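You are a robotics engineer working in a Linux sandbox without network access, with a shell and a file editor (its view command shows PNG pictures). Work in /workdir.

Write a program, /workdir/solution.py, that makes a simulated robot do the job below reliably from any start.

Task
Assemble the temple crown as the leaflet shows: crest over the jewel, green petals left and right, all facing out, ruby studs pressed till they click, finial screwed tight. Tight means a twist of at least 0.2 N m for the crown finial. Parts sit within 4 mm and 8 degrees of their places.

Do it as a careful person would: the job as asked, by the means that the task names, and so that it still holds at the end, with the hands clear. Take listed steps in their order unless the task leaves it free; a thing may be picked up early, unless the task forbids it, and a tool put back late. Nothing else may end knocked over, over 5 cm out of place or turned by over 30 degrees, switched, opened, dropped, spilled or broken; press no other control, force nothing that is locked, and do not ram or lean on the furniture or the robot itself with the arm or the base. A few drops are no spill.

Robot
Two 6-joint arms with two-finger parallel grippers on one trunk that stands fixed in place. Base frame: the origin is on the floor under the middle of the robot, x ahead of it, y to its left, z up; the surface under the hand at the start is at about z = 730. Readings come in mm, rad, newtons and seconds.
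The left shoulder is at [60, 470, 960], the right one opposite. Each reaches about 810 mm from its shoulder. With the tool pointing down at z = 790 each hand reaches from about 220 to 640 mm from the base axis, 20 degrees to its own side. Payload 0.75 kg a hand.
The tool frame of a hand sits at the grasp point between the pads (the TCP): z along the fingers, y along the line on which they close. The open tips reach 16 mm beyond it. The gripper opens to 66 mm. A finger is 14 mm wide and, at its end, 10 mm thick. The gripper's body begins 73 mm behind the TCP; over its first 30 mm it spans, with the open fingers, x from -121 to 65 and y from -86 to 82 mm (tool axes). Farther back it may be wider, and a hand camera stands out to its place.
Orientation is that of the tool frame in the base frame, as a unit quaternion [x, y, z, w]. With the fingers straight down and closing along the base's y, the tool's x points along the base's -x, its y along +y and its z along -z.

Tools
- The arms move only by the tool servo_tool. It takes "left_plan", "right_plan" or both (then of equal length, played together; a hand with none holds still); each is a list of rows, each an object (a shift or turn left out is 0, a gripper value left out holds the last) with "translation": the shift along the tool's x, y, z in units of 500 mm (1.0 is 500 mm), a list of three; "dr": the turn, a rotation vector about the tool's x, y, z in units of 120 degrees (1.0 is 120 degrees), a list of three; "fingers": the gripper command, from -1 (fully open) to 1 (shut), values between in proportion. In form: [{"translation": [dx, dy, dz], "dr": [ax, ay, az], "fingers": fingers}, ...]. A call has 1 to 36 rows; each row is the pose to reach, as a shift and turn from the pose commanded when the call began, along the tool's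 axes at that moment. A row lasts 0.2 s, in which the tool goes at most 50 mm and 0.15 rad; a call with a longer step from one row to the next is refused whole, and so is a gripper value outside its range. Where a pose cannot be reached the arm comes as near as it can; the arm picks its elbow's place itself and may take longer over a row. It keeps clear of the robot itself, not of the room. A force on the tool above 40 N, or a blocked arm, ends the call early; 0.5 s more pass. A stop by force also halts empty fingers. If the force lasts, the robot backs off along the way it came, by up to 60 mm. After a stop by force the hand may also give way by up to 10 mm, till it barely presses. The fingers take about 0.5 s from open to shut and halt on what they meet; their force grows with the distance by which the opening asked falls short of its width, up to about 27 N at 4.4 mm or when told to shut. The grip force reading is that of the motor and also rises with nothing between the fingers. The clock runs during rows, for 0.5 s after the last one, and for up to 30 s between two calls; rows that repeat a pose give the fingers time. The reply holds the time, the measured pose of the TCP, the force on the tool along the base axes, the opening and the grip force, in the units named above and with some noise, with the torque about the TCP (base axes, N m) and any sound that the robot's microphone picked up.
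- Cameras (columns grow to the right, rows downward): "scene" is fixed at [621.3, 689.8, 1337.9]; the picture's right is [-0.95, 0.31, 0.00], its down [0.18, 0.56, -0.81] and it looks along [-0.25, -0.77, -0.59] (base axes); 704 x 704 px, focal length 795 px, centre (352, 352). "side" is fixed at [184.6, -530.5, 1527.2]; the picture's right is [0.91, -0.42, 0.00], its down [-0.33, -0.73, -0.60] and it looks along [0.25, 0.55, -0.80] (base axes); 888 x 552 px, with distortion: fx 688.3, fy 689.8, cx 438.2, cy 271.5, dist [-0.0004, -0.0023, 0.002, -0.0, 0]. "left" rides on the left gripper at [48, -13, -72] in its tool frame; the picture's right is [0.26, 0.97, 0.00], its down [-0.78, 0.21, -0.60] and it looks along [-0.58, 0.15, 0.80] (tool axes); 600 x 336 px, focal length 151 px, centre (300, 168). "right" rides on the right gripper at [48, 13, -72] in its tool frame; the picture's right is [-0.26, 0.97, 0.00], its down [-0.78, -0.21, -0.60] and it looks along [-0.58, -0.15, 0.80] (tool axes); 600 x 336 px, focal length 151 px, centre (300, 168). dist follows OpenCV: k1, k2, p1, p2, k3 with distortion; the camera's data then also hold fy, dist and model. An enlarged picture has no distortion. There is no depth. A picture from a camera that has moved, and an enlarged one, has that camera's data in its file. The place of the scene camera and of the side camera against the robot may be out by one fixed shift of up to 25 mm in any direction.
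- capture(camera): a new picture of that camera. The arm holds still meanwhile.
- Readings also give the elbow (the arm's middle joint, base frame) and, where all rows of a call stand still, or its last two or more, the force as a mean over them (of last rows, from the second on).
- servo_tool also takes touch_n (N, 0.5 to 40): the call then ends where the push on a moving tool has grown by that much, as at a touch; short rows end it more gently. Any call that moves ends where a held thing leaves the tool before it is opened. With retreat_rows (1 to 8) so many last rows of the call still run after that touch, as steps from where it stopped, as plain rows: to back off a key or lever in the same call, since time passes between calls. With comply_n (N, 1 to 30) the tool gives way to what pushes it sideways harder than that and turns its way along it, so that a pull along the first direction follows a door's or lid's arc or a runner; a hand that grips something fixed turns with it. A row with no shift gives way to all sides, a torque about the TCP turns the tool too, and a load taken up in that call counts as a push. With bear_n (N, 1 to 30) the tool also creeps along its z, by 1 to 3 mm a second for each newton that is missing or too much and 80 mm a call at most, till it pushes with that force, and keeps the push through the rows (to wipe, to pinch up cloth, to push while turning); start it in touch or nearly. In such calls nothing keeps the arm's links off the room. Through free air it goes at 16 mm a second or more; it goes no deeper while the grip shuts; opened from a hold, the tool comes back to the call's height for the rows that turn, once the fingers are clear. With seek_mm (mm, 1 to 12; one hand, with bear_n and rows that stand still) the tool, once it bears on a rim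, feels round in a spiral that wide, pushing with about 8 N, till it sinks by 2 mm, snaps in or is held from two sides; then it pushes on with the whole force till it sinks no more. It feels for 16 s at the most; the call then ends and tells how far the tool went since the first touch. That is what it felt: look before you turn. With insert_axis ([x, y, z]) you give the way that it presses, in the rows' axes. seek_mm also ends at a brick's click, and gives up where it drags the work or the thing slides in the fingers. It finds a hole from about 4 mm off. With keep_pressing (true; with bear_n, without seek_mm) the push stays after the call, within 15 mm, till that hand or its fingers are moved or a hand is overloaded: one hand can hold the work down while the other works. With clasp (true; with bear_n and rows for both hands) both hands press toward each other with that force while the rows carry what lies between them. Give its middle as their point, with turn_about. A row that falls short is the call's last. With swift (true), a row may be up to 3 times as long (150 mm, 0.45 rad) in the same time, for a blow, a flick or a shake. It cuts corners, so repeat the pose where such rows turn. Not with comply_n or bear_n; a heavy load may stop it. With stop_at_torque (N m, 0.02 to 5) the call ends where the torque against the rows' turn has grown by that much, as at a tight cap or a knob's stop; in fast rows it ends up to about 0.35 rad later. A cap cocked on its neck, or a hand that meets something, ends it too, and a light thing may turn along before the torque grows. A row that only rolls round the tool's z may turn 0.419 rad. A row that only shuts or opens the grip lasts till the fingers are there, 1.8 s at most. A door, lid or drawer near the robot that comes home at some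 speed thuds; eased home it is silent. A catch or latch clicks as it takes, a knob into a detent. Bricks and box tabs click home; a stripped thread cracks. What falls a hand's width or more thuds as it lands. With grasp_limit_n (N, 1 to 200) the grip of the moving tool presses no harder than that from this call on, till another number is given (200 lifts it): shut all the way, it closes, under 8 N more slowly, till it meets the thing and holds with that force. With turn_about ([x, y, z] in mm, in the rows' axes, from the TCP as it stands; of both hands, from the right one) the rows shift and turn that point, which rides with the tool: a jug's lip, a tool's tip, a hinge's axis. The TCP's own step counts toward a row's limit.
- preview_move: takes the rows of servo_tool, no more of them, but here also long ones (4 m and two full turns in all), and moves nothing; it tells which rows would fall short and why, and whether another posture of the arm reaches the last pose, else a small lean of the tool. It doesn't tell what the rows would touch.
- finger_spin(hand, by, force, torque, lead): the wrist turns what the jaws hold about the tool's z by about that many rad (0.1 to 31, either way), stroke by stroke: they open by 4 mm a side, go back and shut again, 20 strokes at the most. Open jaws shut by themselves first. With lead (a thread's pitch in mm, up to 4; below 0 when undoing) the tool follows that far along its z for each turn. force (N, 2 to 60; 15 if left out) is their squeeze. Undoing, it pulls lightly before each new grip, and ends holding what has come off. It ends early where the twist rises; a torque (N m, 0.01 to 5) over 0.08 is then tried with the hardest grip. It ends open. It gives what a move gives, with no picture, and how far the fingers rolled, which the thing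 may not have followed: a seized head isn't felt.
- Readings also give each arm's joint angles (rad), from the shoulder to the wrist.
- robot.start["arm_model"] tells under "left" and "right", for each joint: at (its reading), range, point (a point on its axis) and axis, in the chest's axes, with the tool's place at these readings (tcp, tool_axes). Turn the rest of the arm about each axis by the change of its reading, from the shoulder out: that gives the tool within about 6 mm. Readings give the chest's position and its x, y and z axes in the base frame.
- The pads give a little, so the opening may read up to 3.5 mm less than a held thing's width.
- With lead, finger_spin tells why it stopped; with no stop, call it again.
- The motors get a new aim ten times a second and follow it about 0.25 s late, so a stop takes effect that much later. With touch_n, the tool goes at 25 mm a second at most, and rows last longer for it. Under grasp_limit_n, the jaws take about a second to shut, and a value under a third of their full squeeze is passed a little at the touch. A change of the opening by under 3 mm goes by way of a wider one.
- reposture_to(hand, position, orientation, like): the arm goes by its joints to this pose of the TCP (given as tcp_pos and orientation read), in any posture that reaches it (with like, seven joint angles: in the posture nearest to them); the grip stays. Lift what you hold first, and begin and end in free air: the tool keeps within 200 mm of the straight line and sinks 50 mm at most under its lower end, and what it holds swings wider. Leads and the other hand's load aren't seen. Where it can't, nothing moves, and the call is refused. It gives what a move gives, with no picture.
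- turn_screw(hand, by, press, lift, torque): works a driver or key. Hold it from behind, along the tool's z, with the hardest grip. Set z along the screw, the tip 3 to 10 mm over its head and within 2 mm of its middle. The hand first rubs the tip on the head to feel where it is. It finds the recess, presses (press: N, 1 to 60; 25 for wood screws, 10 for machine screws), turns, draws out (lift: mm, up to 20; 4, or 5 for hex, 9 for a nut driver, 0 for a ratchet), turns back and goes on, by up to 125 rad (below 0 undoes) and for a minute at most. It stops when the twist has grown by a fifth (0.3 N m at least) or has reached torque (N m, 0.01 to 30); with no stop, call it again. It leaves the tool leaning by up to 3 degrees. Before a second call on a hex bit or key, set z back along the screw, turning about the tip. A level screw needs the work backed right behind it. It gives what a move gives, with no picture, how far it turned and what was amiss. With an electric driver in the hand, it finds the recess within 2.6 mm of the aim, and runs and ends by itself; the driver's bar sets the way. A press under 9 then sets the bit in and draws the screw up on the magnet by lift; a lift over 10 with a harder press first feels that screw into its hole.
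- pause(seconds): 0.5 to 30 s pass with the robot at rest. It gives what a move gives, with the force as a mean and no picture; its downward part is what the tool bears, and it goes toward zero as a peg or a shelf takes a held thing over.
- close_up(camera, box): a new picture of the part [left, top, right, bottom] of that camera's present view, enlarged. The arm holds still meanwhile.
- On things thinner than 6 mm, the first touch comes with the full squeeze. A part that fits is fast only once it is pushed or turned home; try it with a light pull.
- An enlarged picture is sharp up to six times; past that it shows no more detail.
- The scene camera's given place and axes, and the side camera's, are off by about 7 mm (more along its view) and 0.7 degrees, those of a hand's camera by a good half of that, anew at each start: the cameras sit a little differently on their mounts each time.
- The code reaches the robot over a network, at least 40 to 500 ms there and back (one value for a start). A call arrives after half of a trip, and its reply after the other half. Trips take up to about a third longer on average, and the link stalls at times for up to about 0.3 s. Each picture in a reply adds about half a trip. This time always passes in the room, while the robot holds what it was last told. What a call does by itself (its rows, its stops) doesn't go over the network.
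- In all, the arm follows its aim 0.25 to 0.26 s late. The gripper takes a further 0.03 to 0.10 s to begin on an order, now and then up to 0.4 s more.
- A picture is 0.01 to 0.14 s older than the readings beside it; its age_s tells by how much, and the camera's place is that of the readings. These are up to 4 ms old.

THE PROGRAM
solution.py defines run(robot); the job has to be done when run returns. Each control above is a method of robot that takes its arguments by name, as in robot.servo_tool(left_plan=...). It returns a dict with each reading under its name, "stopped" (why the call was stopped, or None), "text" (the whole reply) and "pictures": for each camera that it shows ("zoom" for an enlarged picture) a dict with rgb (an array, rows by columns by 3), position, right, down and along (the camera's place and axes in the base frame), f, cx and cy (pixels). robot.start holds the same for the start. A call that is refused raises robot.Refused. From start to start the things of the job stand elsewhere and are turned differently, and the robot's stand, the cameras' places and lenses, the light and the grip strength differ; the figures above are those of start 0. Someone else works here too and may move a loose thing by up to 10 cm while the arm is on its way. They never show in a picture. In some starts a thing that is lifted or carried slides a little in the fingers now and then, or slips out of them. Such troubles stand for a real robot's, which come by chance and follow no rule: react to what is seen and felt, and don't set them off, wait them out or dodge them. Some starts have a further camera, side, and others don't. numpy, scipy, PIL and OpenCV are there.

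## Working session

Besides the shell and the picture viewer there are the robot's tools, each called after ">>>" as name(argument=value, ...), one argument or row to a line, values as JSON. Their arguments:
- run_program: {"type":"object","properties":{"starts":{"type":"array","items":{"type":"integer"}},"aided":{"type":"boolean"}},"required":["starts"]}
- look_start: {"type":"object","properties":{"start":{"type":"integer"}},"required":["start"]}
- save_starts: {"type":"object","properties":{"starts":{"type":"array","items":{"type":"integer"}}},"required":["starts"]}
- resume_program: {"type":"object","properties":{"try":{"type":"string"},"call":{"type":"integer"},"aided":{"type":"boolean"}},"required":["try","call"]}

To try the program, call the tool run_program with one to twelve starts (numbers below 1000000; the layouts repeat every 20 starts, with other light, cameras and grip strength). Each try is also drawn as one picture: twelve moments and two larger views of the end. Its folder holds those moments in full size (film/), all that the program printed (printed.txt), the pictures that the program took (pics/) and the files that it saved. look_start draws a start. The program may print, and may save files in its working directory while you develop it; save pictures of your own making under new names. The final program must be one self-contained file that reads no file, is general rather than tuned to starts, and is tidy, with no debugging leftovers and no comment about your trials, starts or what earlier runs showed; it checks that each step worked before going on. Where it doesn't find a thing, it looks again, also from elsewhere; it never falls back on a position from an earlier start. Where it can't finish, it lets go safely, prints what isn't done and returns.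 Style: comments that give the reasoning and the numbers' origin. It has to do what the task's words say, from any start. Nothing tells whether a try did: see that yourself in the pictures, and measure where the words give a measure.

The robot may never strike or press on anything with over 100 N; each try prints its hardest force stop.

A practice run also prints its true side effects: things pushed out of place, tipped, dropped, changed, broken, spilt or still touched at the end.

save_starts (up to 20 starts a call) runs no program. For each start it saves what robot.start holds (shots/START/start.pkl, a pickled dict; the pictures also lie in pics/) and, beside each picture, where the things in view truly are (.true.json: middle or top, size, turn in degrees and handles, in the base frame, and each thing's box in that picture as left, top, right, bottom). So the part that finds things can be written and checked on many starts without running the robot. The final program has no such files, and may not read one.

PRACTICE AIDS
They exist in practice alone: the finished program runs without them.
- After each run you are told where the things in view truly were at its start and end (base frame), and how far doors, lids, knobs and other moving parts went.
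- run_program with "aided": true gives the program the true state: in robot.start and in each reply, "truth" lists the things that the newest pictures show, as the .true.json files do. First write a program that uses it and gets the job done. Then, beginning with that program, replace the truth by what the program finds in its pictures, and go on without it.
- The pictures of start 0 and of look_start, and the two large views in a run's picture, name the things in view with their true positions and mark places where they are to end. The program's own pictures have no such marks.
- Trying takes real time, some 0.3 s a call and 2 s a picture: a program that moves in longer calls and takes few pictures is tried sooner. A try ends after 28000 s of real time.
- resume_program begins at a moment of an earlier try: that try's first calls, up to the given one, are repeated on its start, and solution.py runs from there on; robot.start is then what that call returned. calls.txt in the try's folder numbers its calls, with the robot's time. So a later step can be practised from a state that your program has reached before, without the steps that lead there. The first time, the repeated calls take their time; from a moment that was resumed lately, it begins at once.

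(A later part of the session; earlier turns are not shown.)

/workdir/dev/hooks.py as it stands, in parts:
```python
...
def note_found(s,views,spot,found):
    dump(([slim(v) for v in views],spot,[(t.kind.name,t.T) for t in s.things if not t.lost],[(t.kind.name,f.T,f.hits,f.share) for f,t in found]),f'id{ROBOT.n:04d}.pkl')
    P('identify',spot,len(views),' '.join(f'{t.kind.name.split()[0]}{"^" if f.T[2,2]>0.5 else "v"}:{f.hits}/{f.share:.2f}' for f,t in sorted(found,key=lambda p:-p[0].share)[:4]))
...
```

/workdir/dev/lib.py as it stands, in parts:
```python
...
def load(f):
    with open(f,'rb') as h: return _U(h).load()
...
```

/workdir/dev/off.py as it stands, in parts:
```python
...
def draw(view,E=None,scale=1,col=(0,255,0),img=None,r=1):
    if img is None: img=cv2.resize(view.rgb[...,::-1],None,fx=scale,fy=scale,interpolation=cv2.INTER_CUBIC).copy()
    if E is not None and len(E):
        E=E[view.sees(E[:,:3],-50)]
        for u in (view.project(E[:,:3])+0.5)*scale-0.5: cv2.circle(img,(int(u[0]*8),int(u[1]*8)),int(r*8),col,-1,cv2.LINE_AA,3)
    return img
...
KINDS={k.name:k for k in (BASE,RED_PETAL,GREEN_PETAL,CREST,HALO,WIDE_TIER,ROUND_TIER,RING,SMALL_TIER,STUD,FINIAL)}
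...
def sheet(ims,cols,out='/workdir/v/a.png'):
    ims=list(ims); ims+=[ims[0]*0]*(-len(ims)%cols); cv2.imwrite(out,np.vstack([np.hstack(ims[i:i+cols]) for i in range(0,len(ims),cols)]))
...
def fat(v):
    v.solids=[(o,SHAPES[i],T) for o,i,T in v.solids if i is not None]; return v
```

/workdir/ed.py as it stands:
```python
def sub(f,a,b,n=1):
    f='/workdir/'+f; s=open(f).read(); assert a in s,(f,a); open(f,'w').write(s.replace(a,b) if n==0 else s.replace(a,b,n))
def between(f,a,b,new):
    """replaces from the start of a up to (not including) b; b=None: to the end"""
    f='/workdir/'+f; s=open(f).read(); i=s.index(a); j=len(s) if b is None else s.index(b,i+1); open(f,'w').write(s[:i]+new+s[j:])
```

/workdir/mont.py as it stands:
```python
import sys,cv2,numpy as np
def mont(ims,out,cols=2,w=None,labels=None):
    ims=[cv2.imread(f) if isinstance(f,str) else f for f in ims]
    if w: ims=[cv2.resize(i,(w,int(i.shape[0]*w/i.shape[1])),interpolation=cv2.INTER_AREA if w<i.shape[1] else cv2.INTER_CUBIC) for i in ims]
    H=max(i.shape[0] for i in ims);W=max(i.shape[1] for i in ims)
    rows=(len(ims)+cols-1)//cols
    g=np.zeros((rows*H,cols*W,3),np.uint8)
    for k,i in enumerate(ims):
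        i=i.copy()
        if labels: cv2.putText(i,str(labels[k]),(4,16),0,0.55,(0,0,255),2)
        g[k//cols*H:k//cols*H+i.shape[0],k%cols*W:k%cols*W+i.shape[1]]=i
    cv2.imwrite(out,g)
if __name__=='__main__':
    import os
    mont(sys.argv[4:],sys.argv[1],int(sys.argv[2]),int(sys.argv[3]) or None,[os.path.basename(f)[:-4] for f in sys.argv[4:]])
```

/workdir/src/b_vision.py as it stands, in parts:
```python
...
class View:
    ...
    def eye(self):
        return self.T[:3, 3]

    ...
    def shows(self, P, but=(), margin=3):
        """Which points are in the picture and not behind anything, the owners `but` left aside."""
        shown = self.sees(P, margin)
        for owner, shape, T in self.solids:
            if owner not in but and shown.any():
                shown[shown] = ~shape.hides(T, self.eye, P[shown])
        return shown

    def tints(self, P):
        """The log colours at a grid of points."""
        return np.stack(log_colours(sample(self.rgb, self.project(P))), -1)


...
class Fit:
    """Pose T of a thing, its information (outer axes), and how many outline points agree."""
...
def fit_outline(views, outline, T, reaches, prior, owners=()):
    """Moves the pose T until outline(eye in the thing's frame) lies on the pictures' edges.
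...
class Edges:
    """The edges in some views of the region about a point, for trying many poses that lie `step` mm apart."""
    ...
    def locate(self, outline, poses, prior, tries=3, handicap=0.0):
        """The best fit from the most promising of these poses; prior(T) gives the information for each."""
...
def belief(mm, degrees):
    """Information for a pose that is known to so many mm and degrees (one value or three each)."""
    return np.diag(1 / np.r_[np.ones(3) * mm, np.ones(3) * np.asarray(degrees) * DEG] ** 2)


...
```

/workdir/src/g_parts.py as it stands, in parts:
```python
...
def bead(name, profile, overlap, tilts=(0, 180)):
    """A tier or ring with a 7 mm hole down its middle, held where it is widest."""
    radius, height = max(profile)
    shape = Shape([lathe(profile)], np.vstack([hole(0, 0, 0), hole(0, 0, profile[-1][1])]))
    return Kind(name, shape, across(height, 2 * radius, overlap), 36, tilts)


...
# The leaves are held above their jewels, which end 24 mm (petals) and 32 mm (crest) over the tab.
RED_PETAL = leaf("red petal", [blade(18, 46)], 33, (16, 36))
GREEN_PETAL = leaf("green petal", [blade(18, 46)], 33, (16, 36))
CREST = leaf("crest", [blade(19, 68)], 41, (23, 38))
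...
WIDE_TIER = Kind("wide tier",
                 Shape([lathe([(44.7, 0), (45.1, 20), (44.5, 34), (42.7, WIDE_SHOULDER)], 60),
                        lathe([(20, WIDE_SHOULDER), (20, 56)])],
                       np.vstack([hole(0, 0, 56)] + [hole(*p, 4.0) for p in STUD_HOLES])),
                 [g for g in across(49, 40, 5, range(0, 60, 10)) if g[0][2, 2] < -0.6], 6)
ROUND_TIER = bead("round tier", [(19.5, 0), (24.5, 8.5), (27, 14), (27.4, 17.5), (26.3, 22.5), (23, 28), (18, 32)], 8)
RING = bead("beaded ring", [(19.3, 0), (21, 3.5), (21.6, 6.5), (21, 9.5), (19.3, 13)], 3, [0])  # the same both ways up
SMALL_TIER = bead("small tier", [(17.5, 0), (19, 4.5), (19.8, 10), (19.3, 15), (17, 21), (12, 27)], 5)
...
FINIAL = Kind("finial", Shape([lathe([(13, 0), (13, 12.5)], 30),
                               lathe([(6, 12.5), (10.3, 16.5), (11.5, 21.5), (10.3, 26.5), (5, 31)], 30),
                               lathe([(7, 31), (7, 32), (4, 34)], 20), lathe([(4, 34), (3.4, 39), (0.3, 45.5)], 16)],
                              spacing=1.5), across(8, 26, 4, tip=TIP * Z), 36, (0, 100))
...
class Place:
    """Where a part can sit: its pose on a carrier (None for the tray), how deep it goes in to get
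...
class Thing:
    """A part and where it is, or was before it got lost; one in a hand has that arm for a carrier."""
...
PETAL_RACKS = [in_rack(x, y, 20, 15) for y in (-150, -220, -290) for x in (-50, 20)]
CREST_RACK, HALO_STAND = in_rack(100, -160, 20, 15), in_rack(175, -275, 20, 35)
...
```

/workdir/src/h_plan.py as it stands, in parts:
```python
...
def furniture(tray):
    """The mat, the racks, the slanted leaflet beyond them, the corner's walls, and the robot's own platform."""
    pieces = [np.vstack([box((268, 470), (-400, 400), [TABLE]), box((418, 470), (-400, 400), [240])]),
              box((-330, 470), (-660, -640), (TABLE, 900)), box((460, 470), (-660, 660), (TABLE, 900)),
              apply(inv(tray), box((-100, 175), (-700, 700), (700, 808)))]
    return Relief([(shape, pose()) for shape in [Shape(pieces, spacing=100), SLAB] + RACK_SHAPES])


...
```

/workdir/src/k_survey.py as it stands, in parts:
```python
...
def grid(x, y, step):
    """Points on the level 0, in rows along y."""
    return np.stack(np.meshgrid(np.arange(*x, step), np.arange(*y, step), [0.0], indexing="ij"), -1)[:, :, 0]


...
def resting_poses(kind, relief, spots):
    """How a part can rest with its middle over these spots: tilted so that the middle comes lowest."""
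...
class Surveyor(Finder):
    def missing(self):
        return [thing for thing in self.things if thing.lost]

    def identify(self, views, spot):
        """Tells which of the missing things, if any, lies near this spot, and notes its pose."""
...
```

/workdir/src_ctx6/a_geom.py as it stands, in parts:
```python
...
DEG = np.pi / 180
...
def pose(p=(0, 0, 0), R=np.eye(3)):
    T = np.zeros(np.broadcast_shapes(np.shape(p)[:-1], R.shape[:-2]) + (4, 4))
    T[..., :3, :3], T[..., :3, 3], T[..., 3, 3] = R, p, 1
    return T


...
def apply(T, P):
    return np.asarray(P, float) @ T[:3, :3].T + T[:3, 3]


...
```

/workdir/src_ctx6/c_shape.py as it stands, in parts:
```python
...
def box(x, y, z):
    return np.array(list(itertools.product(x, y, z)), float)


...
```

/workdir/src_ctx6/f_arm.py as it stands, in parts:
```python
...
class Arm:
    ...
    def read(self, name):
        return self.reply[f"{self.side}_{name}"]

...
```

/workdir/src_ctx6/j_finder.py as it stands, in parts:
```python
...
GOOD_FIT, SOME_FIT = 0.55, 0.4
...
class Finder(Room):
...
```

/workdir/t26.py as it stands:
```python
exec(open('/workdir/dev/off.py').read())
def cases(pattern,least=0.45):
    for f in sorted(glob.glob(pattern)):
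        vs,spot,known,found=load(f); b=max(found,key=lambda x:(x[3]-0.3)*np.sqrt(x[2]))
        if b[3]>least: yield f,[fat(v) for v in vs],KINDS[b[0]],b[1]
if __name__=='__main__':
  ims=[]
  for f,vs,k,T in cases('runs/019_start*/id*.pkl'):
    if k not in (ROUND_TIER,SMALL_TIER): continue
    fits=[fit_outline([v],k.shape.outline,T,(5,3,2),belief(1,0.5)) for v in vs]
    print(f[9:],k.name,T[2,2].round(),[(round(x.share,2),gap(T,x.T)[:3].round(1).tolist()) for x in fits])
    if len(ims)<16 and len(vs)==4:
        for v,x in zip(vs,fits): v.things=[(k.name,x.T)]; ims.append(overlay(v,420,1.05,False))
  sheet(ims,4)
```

```bash
cd /workdir; python3 - <<'E'
from ed import *
between('src/g_parts.py','ROUND_TIER = bead','RING = bead','''ROUND_TIER = bead("round tier", [(19.3, 0), (25.5, 9), (27.2, 14), (27.25, 17.5), (26.1, 23), (23.2, 28), (18, 32)], 8)
''')
between('src/g_parts.py','SMALL_TIER = bead','STUD = Kind','''SMALL_TIER = bead("small tier", [(17.3, 0), (19.1, 5), (19.8, 10), (19.5, 15), (18, 20), (15.2, 24), (12.1, 27)], 5)
''')
between('src/k_survey.py','    def identify','    def survey','''    def identify(self, views, spot):
        """Tells which of the missing things, if any, lies near this spot, and notes its pose."""
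        relief, edges, found = self.relief(), Edges(views, spot + 15 * Z, 3.0), []
        spots = spot * [1, 1, 0] + grid((-45, 46), (-45, 46), 3.0).reshape(-1, 3)
        for thing in {thing.kind: thing for thing in self.missing()}.values():
            poses = resting_poses(thing.kind, relief, spots)
            upright = poses[:, 2, 2] > 0.5
            for these in (poses[upright], poses[~upright]):
                if len(these):
                    T = edges.locate(thing.shape.outline, these, at_rest, 2).T
                    # A tier's two ends differ by no more than the cameras' places are in doubt, so
                    # for the verdict each view is fitted by itself.
                    fits = [fit_outline([view], thing.shape.outline, T, (12, 8, 5, 3, 2), belief(1.5, 1)) for view in views]
                    found.append((Fit(T, None, sum(fit.hits for fit in fits), sum(fit.sought for fit in fits)), thing))
        self.note_found(views, spot, found)
        fit, thing = max(found, key=lambda pair: (pair[0].share - 0.3) * np.sqrt(pair[0].hits))
        if fit.share > GOOD_FIT and fit.hits > 60:
            thing.place, thing.lost = Place(None, fit.T), False
            return thing

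''')
E
cat > t28.py <<'E'
import sys
exec(open('/workdir/t26.py').read().split("if __name__")[0])
Finder.note_found=lambda s,v,spot,found: print('  ',' '.join(f'{t.kind.name.split()[0]}{"^" if f.T[2,2]>0.5 else "v"}:{f.hits}/{f.share:.2f}' for f,t in sorted(found,key=lambda p:-p[0].share)[:4]))
run=sys.argv[1]
for s in sys.argv[2:]:
    J=load(sorted(glob.glob(f'runs/{run}_start{s}/ck_*.pkl'),key=lambda f:(len(f),f))[0]); J.furniture=furniture(pose([370,-20,745])); J.last_relief=(None,None); n=0
    for f in sorted(glob.glob(f'runs/{run}_start{s}/id*.pkl')):
        vs,spot,known,found=load(f)
        if max(x[3] for x in found)<0.3 or n>3: continue
        n+=1; kn=[k for k,T in known]
        J.things=[Thing(KINDS[k],Place(None,T)) for k,T in known]
        for k in (WIDE_TIER,ROUND_TIER,RING,SMALL_TIER,FINIAL):
            if k.name not in kn: t=Thing(k,Place(None,pose())); t.lost=True; J.things.append(t)
        t0=time.time(); t=J.identify([fat(v) for v in vs],spot); print(s,f[-8:],t and t.kind.name,t and t.middle,t and round(np.arccos(t.T[2,2])/DEG),round(time.time()-t0,1))
E
(python3 t28.py 019 1 8 10 > /tmp/r.out &  python3 t28.py 019 14 17 3 > /tmp/s.out; wait); cat /tmp/r.out /tmp/s.out
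```

```text
   wide^:1610/0.81 finial^:323/0.31 roundv:223/0.27 finialv:240/0.26
1 0046.pkl wide tier [  5.1 125.9  28.1] 0 6.5
   round^:697/0.84 roundv:571/0.72 smallv:247/0.38 beaded^:236/0.36
1 0052.pkl round tier [ 70.  238.9  16.2] 0 5.4
   smallv:481/0.91 small^:296/0.61 beaded^:182/0.35 finial^:203/0.23
1 0058.pkl small tier [ 85.3 418.2  -0.8] 180 4.4
   smallv:423/0.92 small^:168/0.41 beaded^:203/0.40 finial^:238/0.29
1 0114.pkl small tier [ 85.3 418.6  -0.5] 180 4.7
   round^:560/0.83 roundv:441/0.68 beaded^:147/0.30 smallv:149/0.29
8 0046.pkl round tier [131.4 362.6  15.3] 0 6.0
   small^:494/0.83 smallv:451/0.70 beaded^:300/0.48 finial^:281/0.26
8 0052.pkl small tier [  3.  284.2  13.6] 0 5.5
   wide^:1368/0.74 beaded^:191/0.29 finial^:312/0.29 small^:147/0.23
8 0058.pkl wide tier [-53.1 172.2  28. ] 0 6.0
   small^:532/0.84 smallv:396/0.56 beaded^:304/0.44 finialv:270/0.27
8 0112.pkl small tier [  3.  284.3  13.5] 0 4.9
   wide^:1114/0.79 smallv:140/0.28 roundv:179/0.27 round^:163/0.24
10 0044.pkl wide tier [ 34.8 391.4  24.5] 15 5.5
   small^:520/0.83 smallv:334/0.49 beaded^:302/0.46 finialv:252/0.29
10 0050.pkl small tier [ 76.  236.1  13.9] 0 7.3
   round^:699/0.87 roundv:570/0.74 beaded^:280/0.44 finialv:207/0.30
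10 0116.pkl round tier [-62.1 283.   16.3] 1 5.9
   wide^:1573/0.78 small^:178/0.28 finial^:308/0.28 roundv:226/0.27
14 0046.pkl wide tier [-11.1 260.   28.2] 0 5.8
   roundv:697/0.83 round^:436/0.49 smallv:241/0.35 beaded^:209/0.32
14 0052.pkl round tier [ 31.4 451.7   0.6] 180 5.5
   small^:524/0.82 smallv:356/0.53 beaded^:284/0.44 finialv:265/0.28
14 0058.pkl small tier [-93.1 355.9  13.9] 0 5.1
   round^:578/0.86 roundv:481/0.73 smallv:166/0.32 beaded^:159/0.32
17 0045.pkl round tier [136.1 203.1  15.8] 0 5.2
   small^:337/0.80 smallv:217/0.48 beaded^:165/0.34 finialv:200/0.29
17 0050.pkl small tier [ 63.9 384.5   5.8] 36 5.1
   beaded^:466/0.89 small^:174/0.33 smallv:169/0.30 finialv:160/0.21
17 0057.pkl beaded ring [ 21.2 264.7   7.4] 0 5.3
   wide^:629/0.64 finialv:134/0.34 smallv:97/0.28 finial^:148/0.27
17 0080.pkl wide tier [-58.4 144.2  29.5] 1 3.1
   wide^:1640/0.82 finial^:338/0.30 finialv:230/0.30 roundv:229/0.27
3 0046.pkl wide tier [-28.2 168.   28.3] 0 7.2
   round^:726/0.84 roundv:530/0.66 beaded^:226/0.34 smallv:213/0.31
3 0052.pkl round tier [124.9 355.1  16.5] 1 6.2
   round^:510/0.88 roundv:407/0.75 smallv:194/0.47 beaded^:180/0.43
3 0058.pkl round tier [124.4 355.9  15.9] 0 7.2
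   small^:483/0.79 smallv:397/0.58 beaded^:264/0.40 finialv:232/0.26
3 0067.pkl small tier [ 220.2 -107.7   14. ] 0 6.4
```

```bash
cd /workdir; rm -f v/a.png; cat > t29.py <<'E'
exec(open('/workdir/dev/off.py').read())
ims=[]
for s in (1,8,10,14,17,3):
    vs=load(f'runs/019_start{s}/jewels.pkl')
    for i,v in enumerate(vs):
        fat(v); pts=[apply(p.T,[-3.5,0,18]) for p in PETAL_RACKS] if i<2 else [apply(CREST_RACK.T,[-3.5,0,26])] if i<4 else [np.array([-65,0,18.])]
        out=[]
        for p in pts:
            g=p+box([0],(-1.5,0,1.5),(-1.5,0,1.5)); 
            if v.shows(g,['red petal','green petal','crest','base'][2 if i<2 and False else 0:]).all(): out.append(np.median(v.tints(g[None])[0],0).round(1).tolist())
            else: out.append(None)
        print(s,i,v.eye.round(),str(out).replace(' ','')[:0],[None if o is None else (round(o[0],1),round(o[1],1)) for o in out])
        if s in(1,10,17) and i%2==0: ims.append(draw(v,np.array(pts),1,r=1.5))
sheet(ims,3)
E
python3 t29.py
```

```text
1 0 [  50. -351.  195.]  [(0.2, -0.2), (0.0, -0.1), (0.2, -0.2), (0.0, -0.1), None, (-0.0, -0.1)]
1 1 [ 109. -232.  212.]  [None, None, (0.2, -0.1), (0.2, -0.1), (0.2, -0.1), None]
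1 2 [ 194. -276.  242.]  [(0.4, -0.7)]
1 3 [-114.  -82.  191.]  [(-1.5, -0.7)]
1 4 [  65. -126.  194.]  [(0.0, 0.0)]
1 5 [  80. -102.  197.]  [(0.0, 0.0)]
8 0 [-119. -349.  240.]  [(0.1, -0.0), (0.1, 0.0), (0.0, -0.0), (0.0, -0.0), (0.0, -0.0), (0.0, -0.0)]
8 1 [ -96. -386.  209.]  [(0.1, -0.0), (0.4, -0.0), (0.0, -0.1), (0.3, -0.0), (0.3, -0.1), (0.0, -0.1)]
8 2 [ -62. -256.  256.]  [(-1.2, -0.7)]
8 3 [-49. -79. 238.]  [(-0.9, -0.6)]
8 4 [ -70. -134.  245.]  [(2.0, 0.3)]
8 5 [ -21. -153.  195.]  [(1.4, -0.1)]
10 0 [-57. -62. 221.]  [(0.0, 0.0), (0.0, 0.0), (0.0, -0.0), (0.1, 0.0), (0.0, 0.0), (0.0, -0.0)]
10 1 [-128. -107.  206.]  [(0.0, 0.0), None, (0.0, 0.0), (0.0, 0.0), None, (0.0, 0.0)]
10 2 [  58. -295.  277.]  [(-0.7, -0.6)]
10 3 [ 48.  -5. 258.]  [(-0.9, -0.6)]
10 4 [-151.  -97.  190.]  [(1.9, 0.5)]
10 5 [-205.   59.  196.]  [(1.7, 0.5)]
14 0 [-151. -228.  201.]  [None, (0.0, -0.0), (0.0, -0.1), (0.0, -0.0), None, None]
14 1 [ -89. -353.  214.]  [(0.0, -0.0), (0.0, -0.0), (0.0, -0.0), (0.0, -0.0), (0.1, -0.1), (0.0, -0.0)]
14 2 [-100. -283.  175.]  [(-1.1, -0.7)]
14 3 [ -8. -54. 199.]  [(-1.2, -0.7)]
14 4 [-247.   -7.  218.]  [(1.9, 0.4)]
14 5 [-197.   76.  183.]  [(1.6, 0.4)]
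17 0 [-218. -164.  165.]  [(0.0, 0.0), (0.0, 0.0), (0.0, -0.0), (0.0, 0.0), None, (0.0, -0.0)]
17 1 [-116.  -93.  227.]  [(0.0, 0.0), (0.0, 0.0), (0.0, -0.0), (0.0, -0.0), (0.0, -0.0), (0.0, -0.1)]
17 2 [   2. -266.  220.]  [(-0.7, -0.5)]
17 3 [-68. -88. 177.]  [(-0.9, -0.6)]
17 4 [-182. -102.  193.]  [(1.7, 0.3)]
17 5 [-244.   15.  145.]  [(2.0, 0.4)]
3 0 [-115. -331.  253.]  [(0.1, -0.1), (0.0, -0.0), (0.0, -0.1), (0.0, -0.0), (0.1, -0.0), None]
3 1 [-218. -234.  228.]  [(0.0, -0.0), (0.0, -0.0), (0.0, -0.0), (0.0, -0.0), None, (0.0, -0.0)]
3 2 [  72. -290.  217.]  [(-1.0, -0.8)]
3 3 [ -88. -102.  234.]  [(-0.9, -0.7)]
3 4 [ -32. -176.  238.]  [(1.1, -0.3)]
3 5 [-140. -214.  185.]  [(1.7, 0.2)]
```

View /workdir/v/a.png

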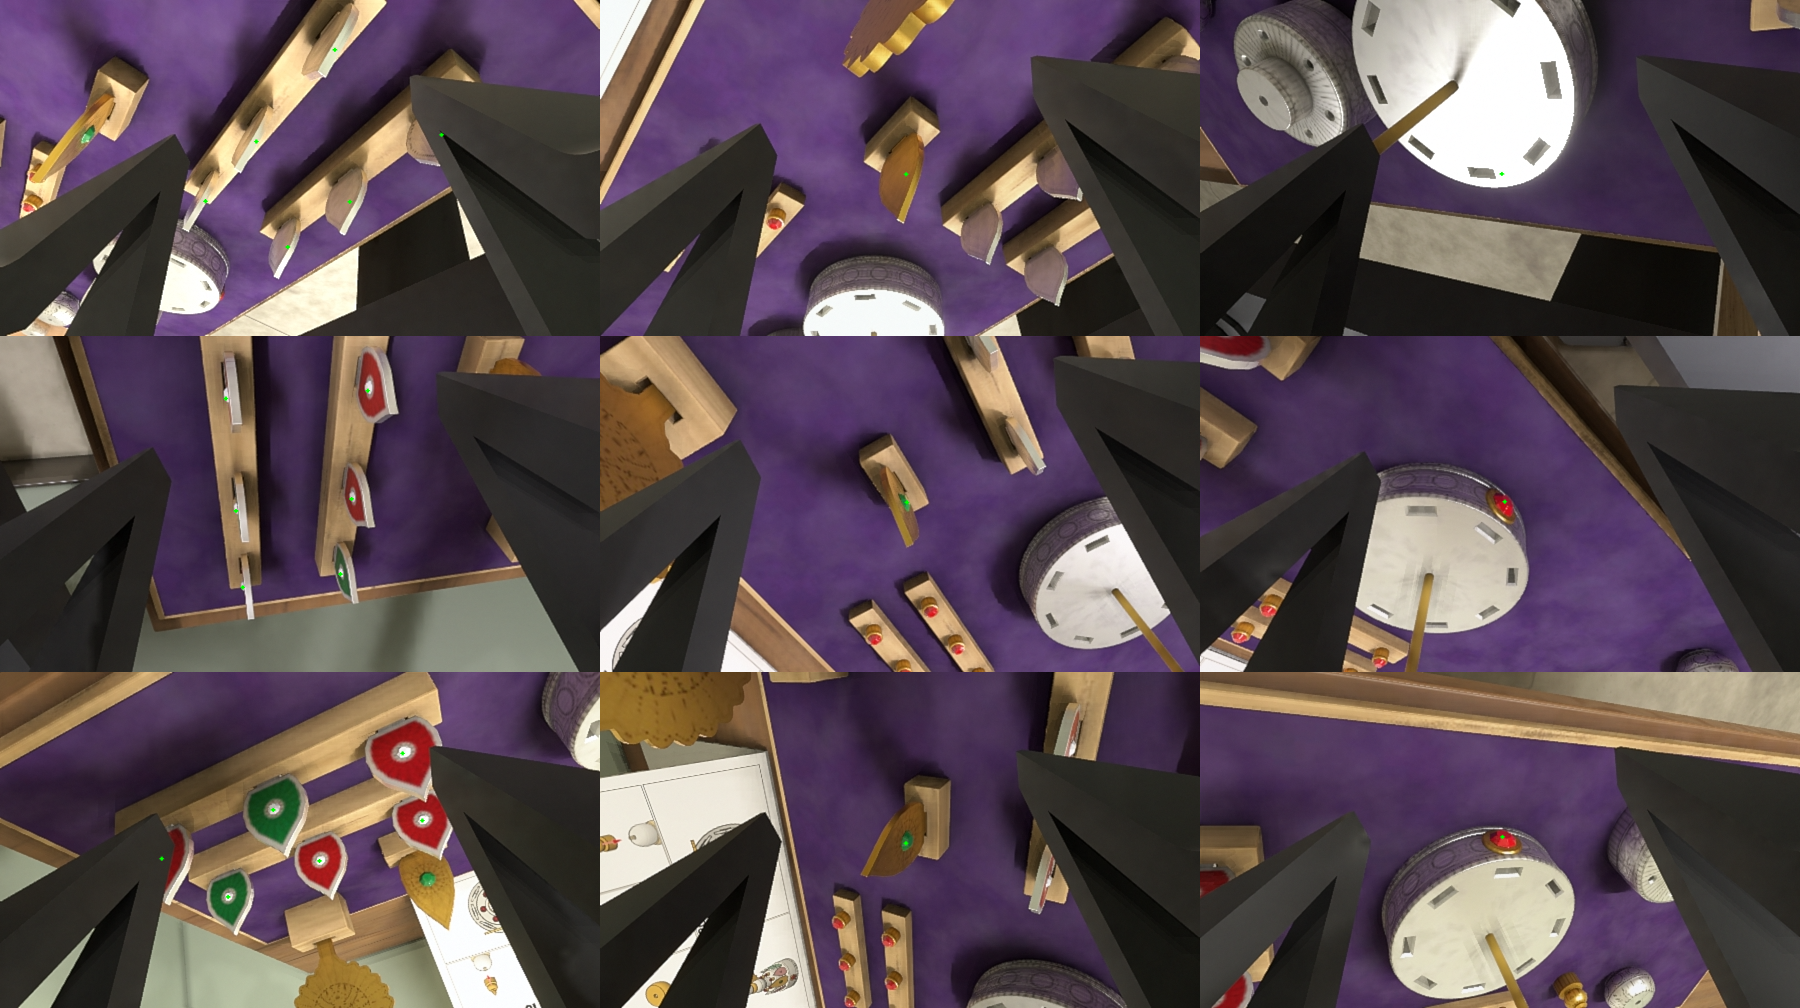

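```bash
cd /workdir; grep -E "tighten|finial z" runs/018_start1/log.txt | tail -17 | cut -c1-150; grep -E "roll" runs/018_start1/log.txt | tail -5 | cut -c1-150; grep -h "heard\|snap\|pop" runs/016_start*/log.txt | cut -c1-140 | head -12
```

```text
[368 650]   finial z 164.6282391644875 base [ 3.9 -3.2] 4.0918286462836635
[381 682]   finial z 168.21195191575052 base [ 3.9 -3.2] 4.0918286462836635
[390 699]   finial z 168.73893319006137 base [ 3.9 -3.2] 4.0918286462836635
[391 703] tighten q6 -2.36 lead 30 tip [-1.5 -1.   3.9] w 24.2 F [0.1, -0.6, 1.0] M [0.11, 0.05, 0.27]
[392 704] tighten q6 -2.33 lead 29 tip [-1.5 -1.4  3.9] w 24.1 F [1.7, -2.8, 1.9] M [0.11, 0.09, 0.21]
[393 705] tighten q6 -2.31 lead 32 tip [-1.9 -1.5  3.9] w 24.1 F [3.0, -4.9, 2.8] M [0.12, 0.13, 0.27]
[394 706] tighten q6 -2.27 lead 28 tip [-2.1 -1.   3.9] w 24.1 F [-1.3, 0.4, 0.2] M [-0.11, -0.02, 0.26]
[395 707] tighten q6 -2.24 lead 30 tip [-2.2 -1.   3.9] w 24.0 F [-1.3, 1.6, 0.6] M [-0.02, 0.01, 0.23]
[396 708] tighten q6 -2.21 lead 24 tip [-2.7 -1.2  4. ] w 24.1 F [-2.3, 2.0, 0.1] M [-0.02, 0.03, 0.27]
[397 709] tighten q6 -2.18 lead 28 tip [-2.8 -1.3  4. ] w 24.1 F [-1.5, 0.7, 0.7] M [-0.04, -0.04, 0.27]
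[398 710] tighten q6 -2.15 lead 27 tip [-2.4 -0.2  3.8] w 24.1 F [-2.7, 1.1, 0.1] M [0.07, 0.24, 0.23]
[399 712] tighten q6 -2.12 lead 30 tip [-2.3 -0.3  3.9] w 24.1 F [-2.7, 2.3, 0.8] M [-0.02, -0.02, 0.22]
[400 713] tighten q6 -2.10 lead 31 tip [-2.4 -0.1  3.9] w 24.1 F [-3.4, 4.1, -0.2] M [-0.14, -0.06, 0.21]
[401 714] tighten q6 -2.06 lead 28 tip [-2.1 -0.4  3.9] w 24.1 F [-0.2, -0.2, 0.9] M [0.07, 0.04, 0.24]
[402 715] tighten q6 -2.04 lead 31 tip [-2.2 -0.5  3.9] w 24.1 F [-0.6, -0.5, 0.3] M [0.1, 0.05, 0.29]
[406 715]   finial z 167.75479538610617 base [ 3.9 -3.2] 4.0918286462836635
[412 720]   finial z 167.89957384770972 base [ 3.9 -3.2] 4.0918286462836635
[362 647] roll q6 2.50 lead 11 tip [2.3 0.1 3.7] w 24.6 F [0.0, -0.2, 1.7] M [0.14, 0.02, 0.03]
[373 670] roll q6 -0.81 lead 16 tip [-1.7  1.4  5.2] w 24.6 F [-2.1, 2.6, 4.6] M [-0.05, -0.05, 0.07]
[374 675] roll q6 0.79 lead 19 tip [2.4 3.6 4.3] w 24.1 F [-2.8, 4.3, -0.1] M [-0.06, -0.03, 0.29]
[375 680] roll q6 2.49 lead 16 tip [3.3 0.8 3.5] w 24.6 F [2.1, -1.9, 4.0] M [0.16, 0.05, 0.27]
[386 699] roll q6 -2.36 lead 0 tip [-1.5 -0.9  3.9] w 24.2 F [0.1, 1.5, -0.7] M [-0.05, -0.04, -0.26]
[107 140]    !! servo_tool None ['heard: snap']
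[113 147]   truth [([368.0, -10.0, 822.0], -139.0, 0)] model [367.7 -10.  822.3] base [ 3.4 -1.6] -2.4956082531896193 ['snap']
[114 186]    !! servo_tool None ['heard: snap']
[119 193]   truth [([317.0, 1.0, 822.0], -19.0, 0)] model [316.    3.3 822.3] base [ 2.2 -3.2] 0.1771453015958273 ['snap']
    A,t=J.fetch([t for t in J.things if t.kind is kind and not t.rides_on(J.base)],place); A.heard.clear(); J.put(A,t,place)
[112 160]    !! servo_tool None ['heard: snap']
[113 162]    !! servo_tool None ['heard: pop']
[117 166]   truth [([395.0, 54.0, 824.0], -172.0, 0)] model [394.8  53.9 822.6] base [ 2.2 -2.8] -1.3620536369438632 ['snap', 'pop']
    A,t=J.fetch([t for t in J.things if t.kind is kind and not t.rides_on(J.base)],place); A.heard.clear(); J.put(A,t,place)
[442 709]    !! servo_tool None ['heard: snap']
[447 716]   truth [([351.0, 53.0, 822.0], -138.0, 0)] model [351.8  53.4 822.5] base [ 9.2 -3.4] 0.04906271791670346 ['snap']
[471 773]    !! servo_tool None ['heard: snap']
```

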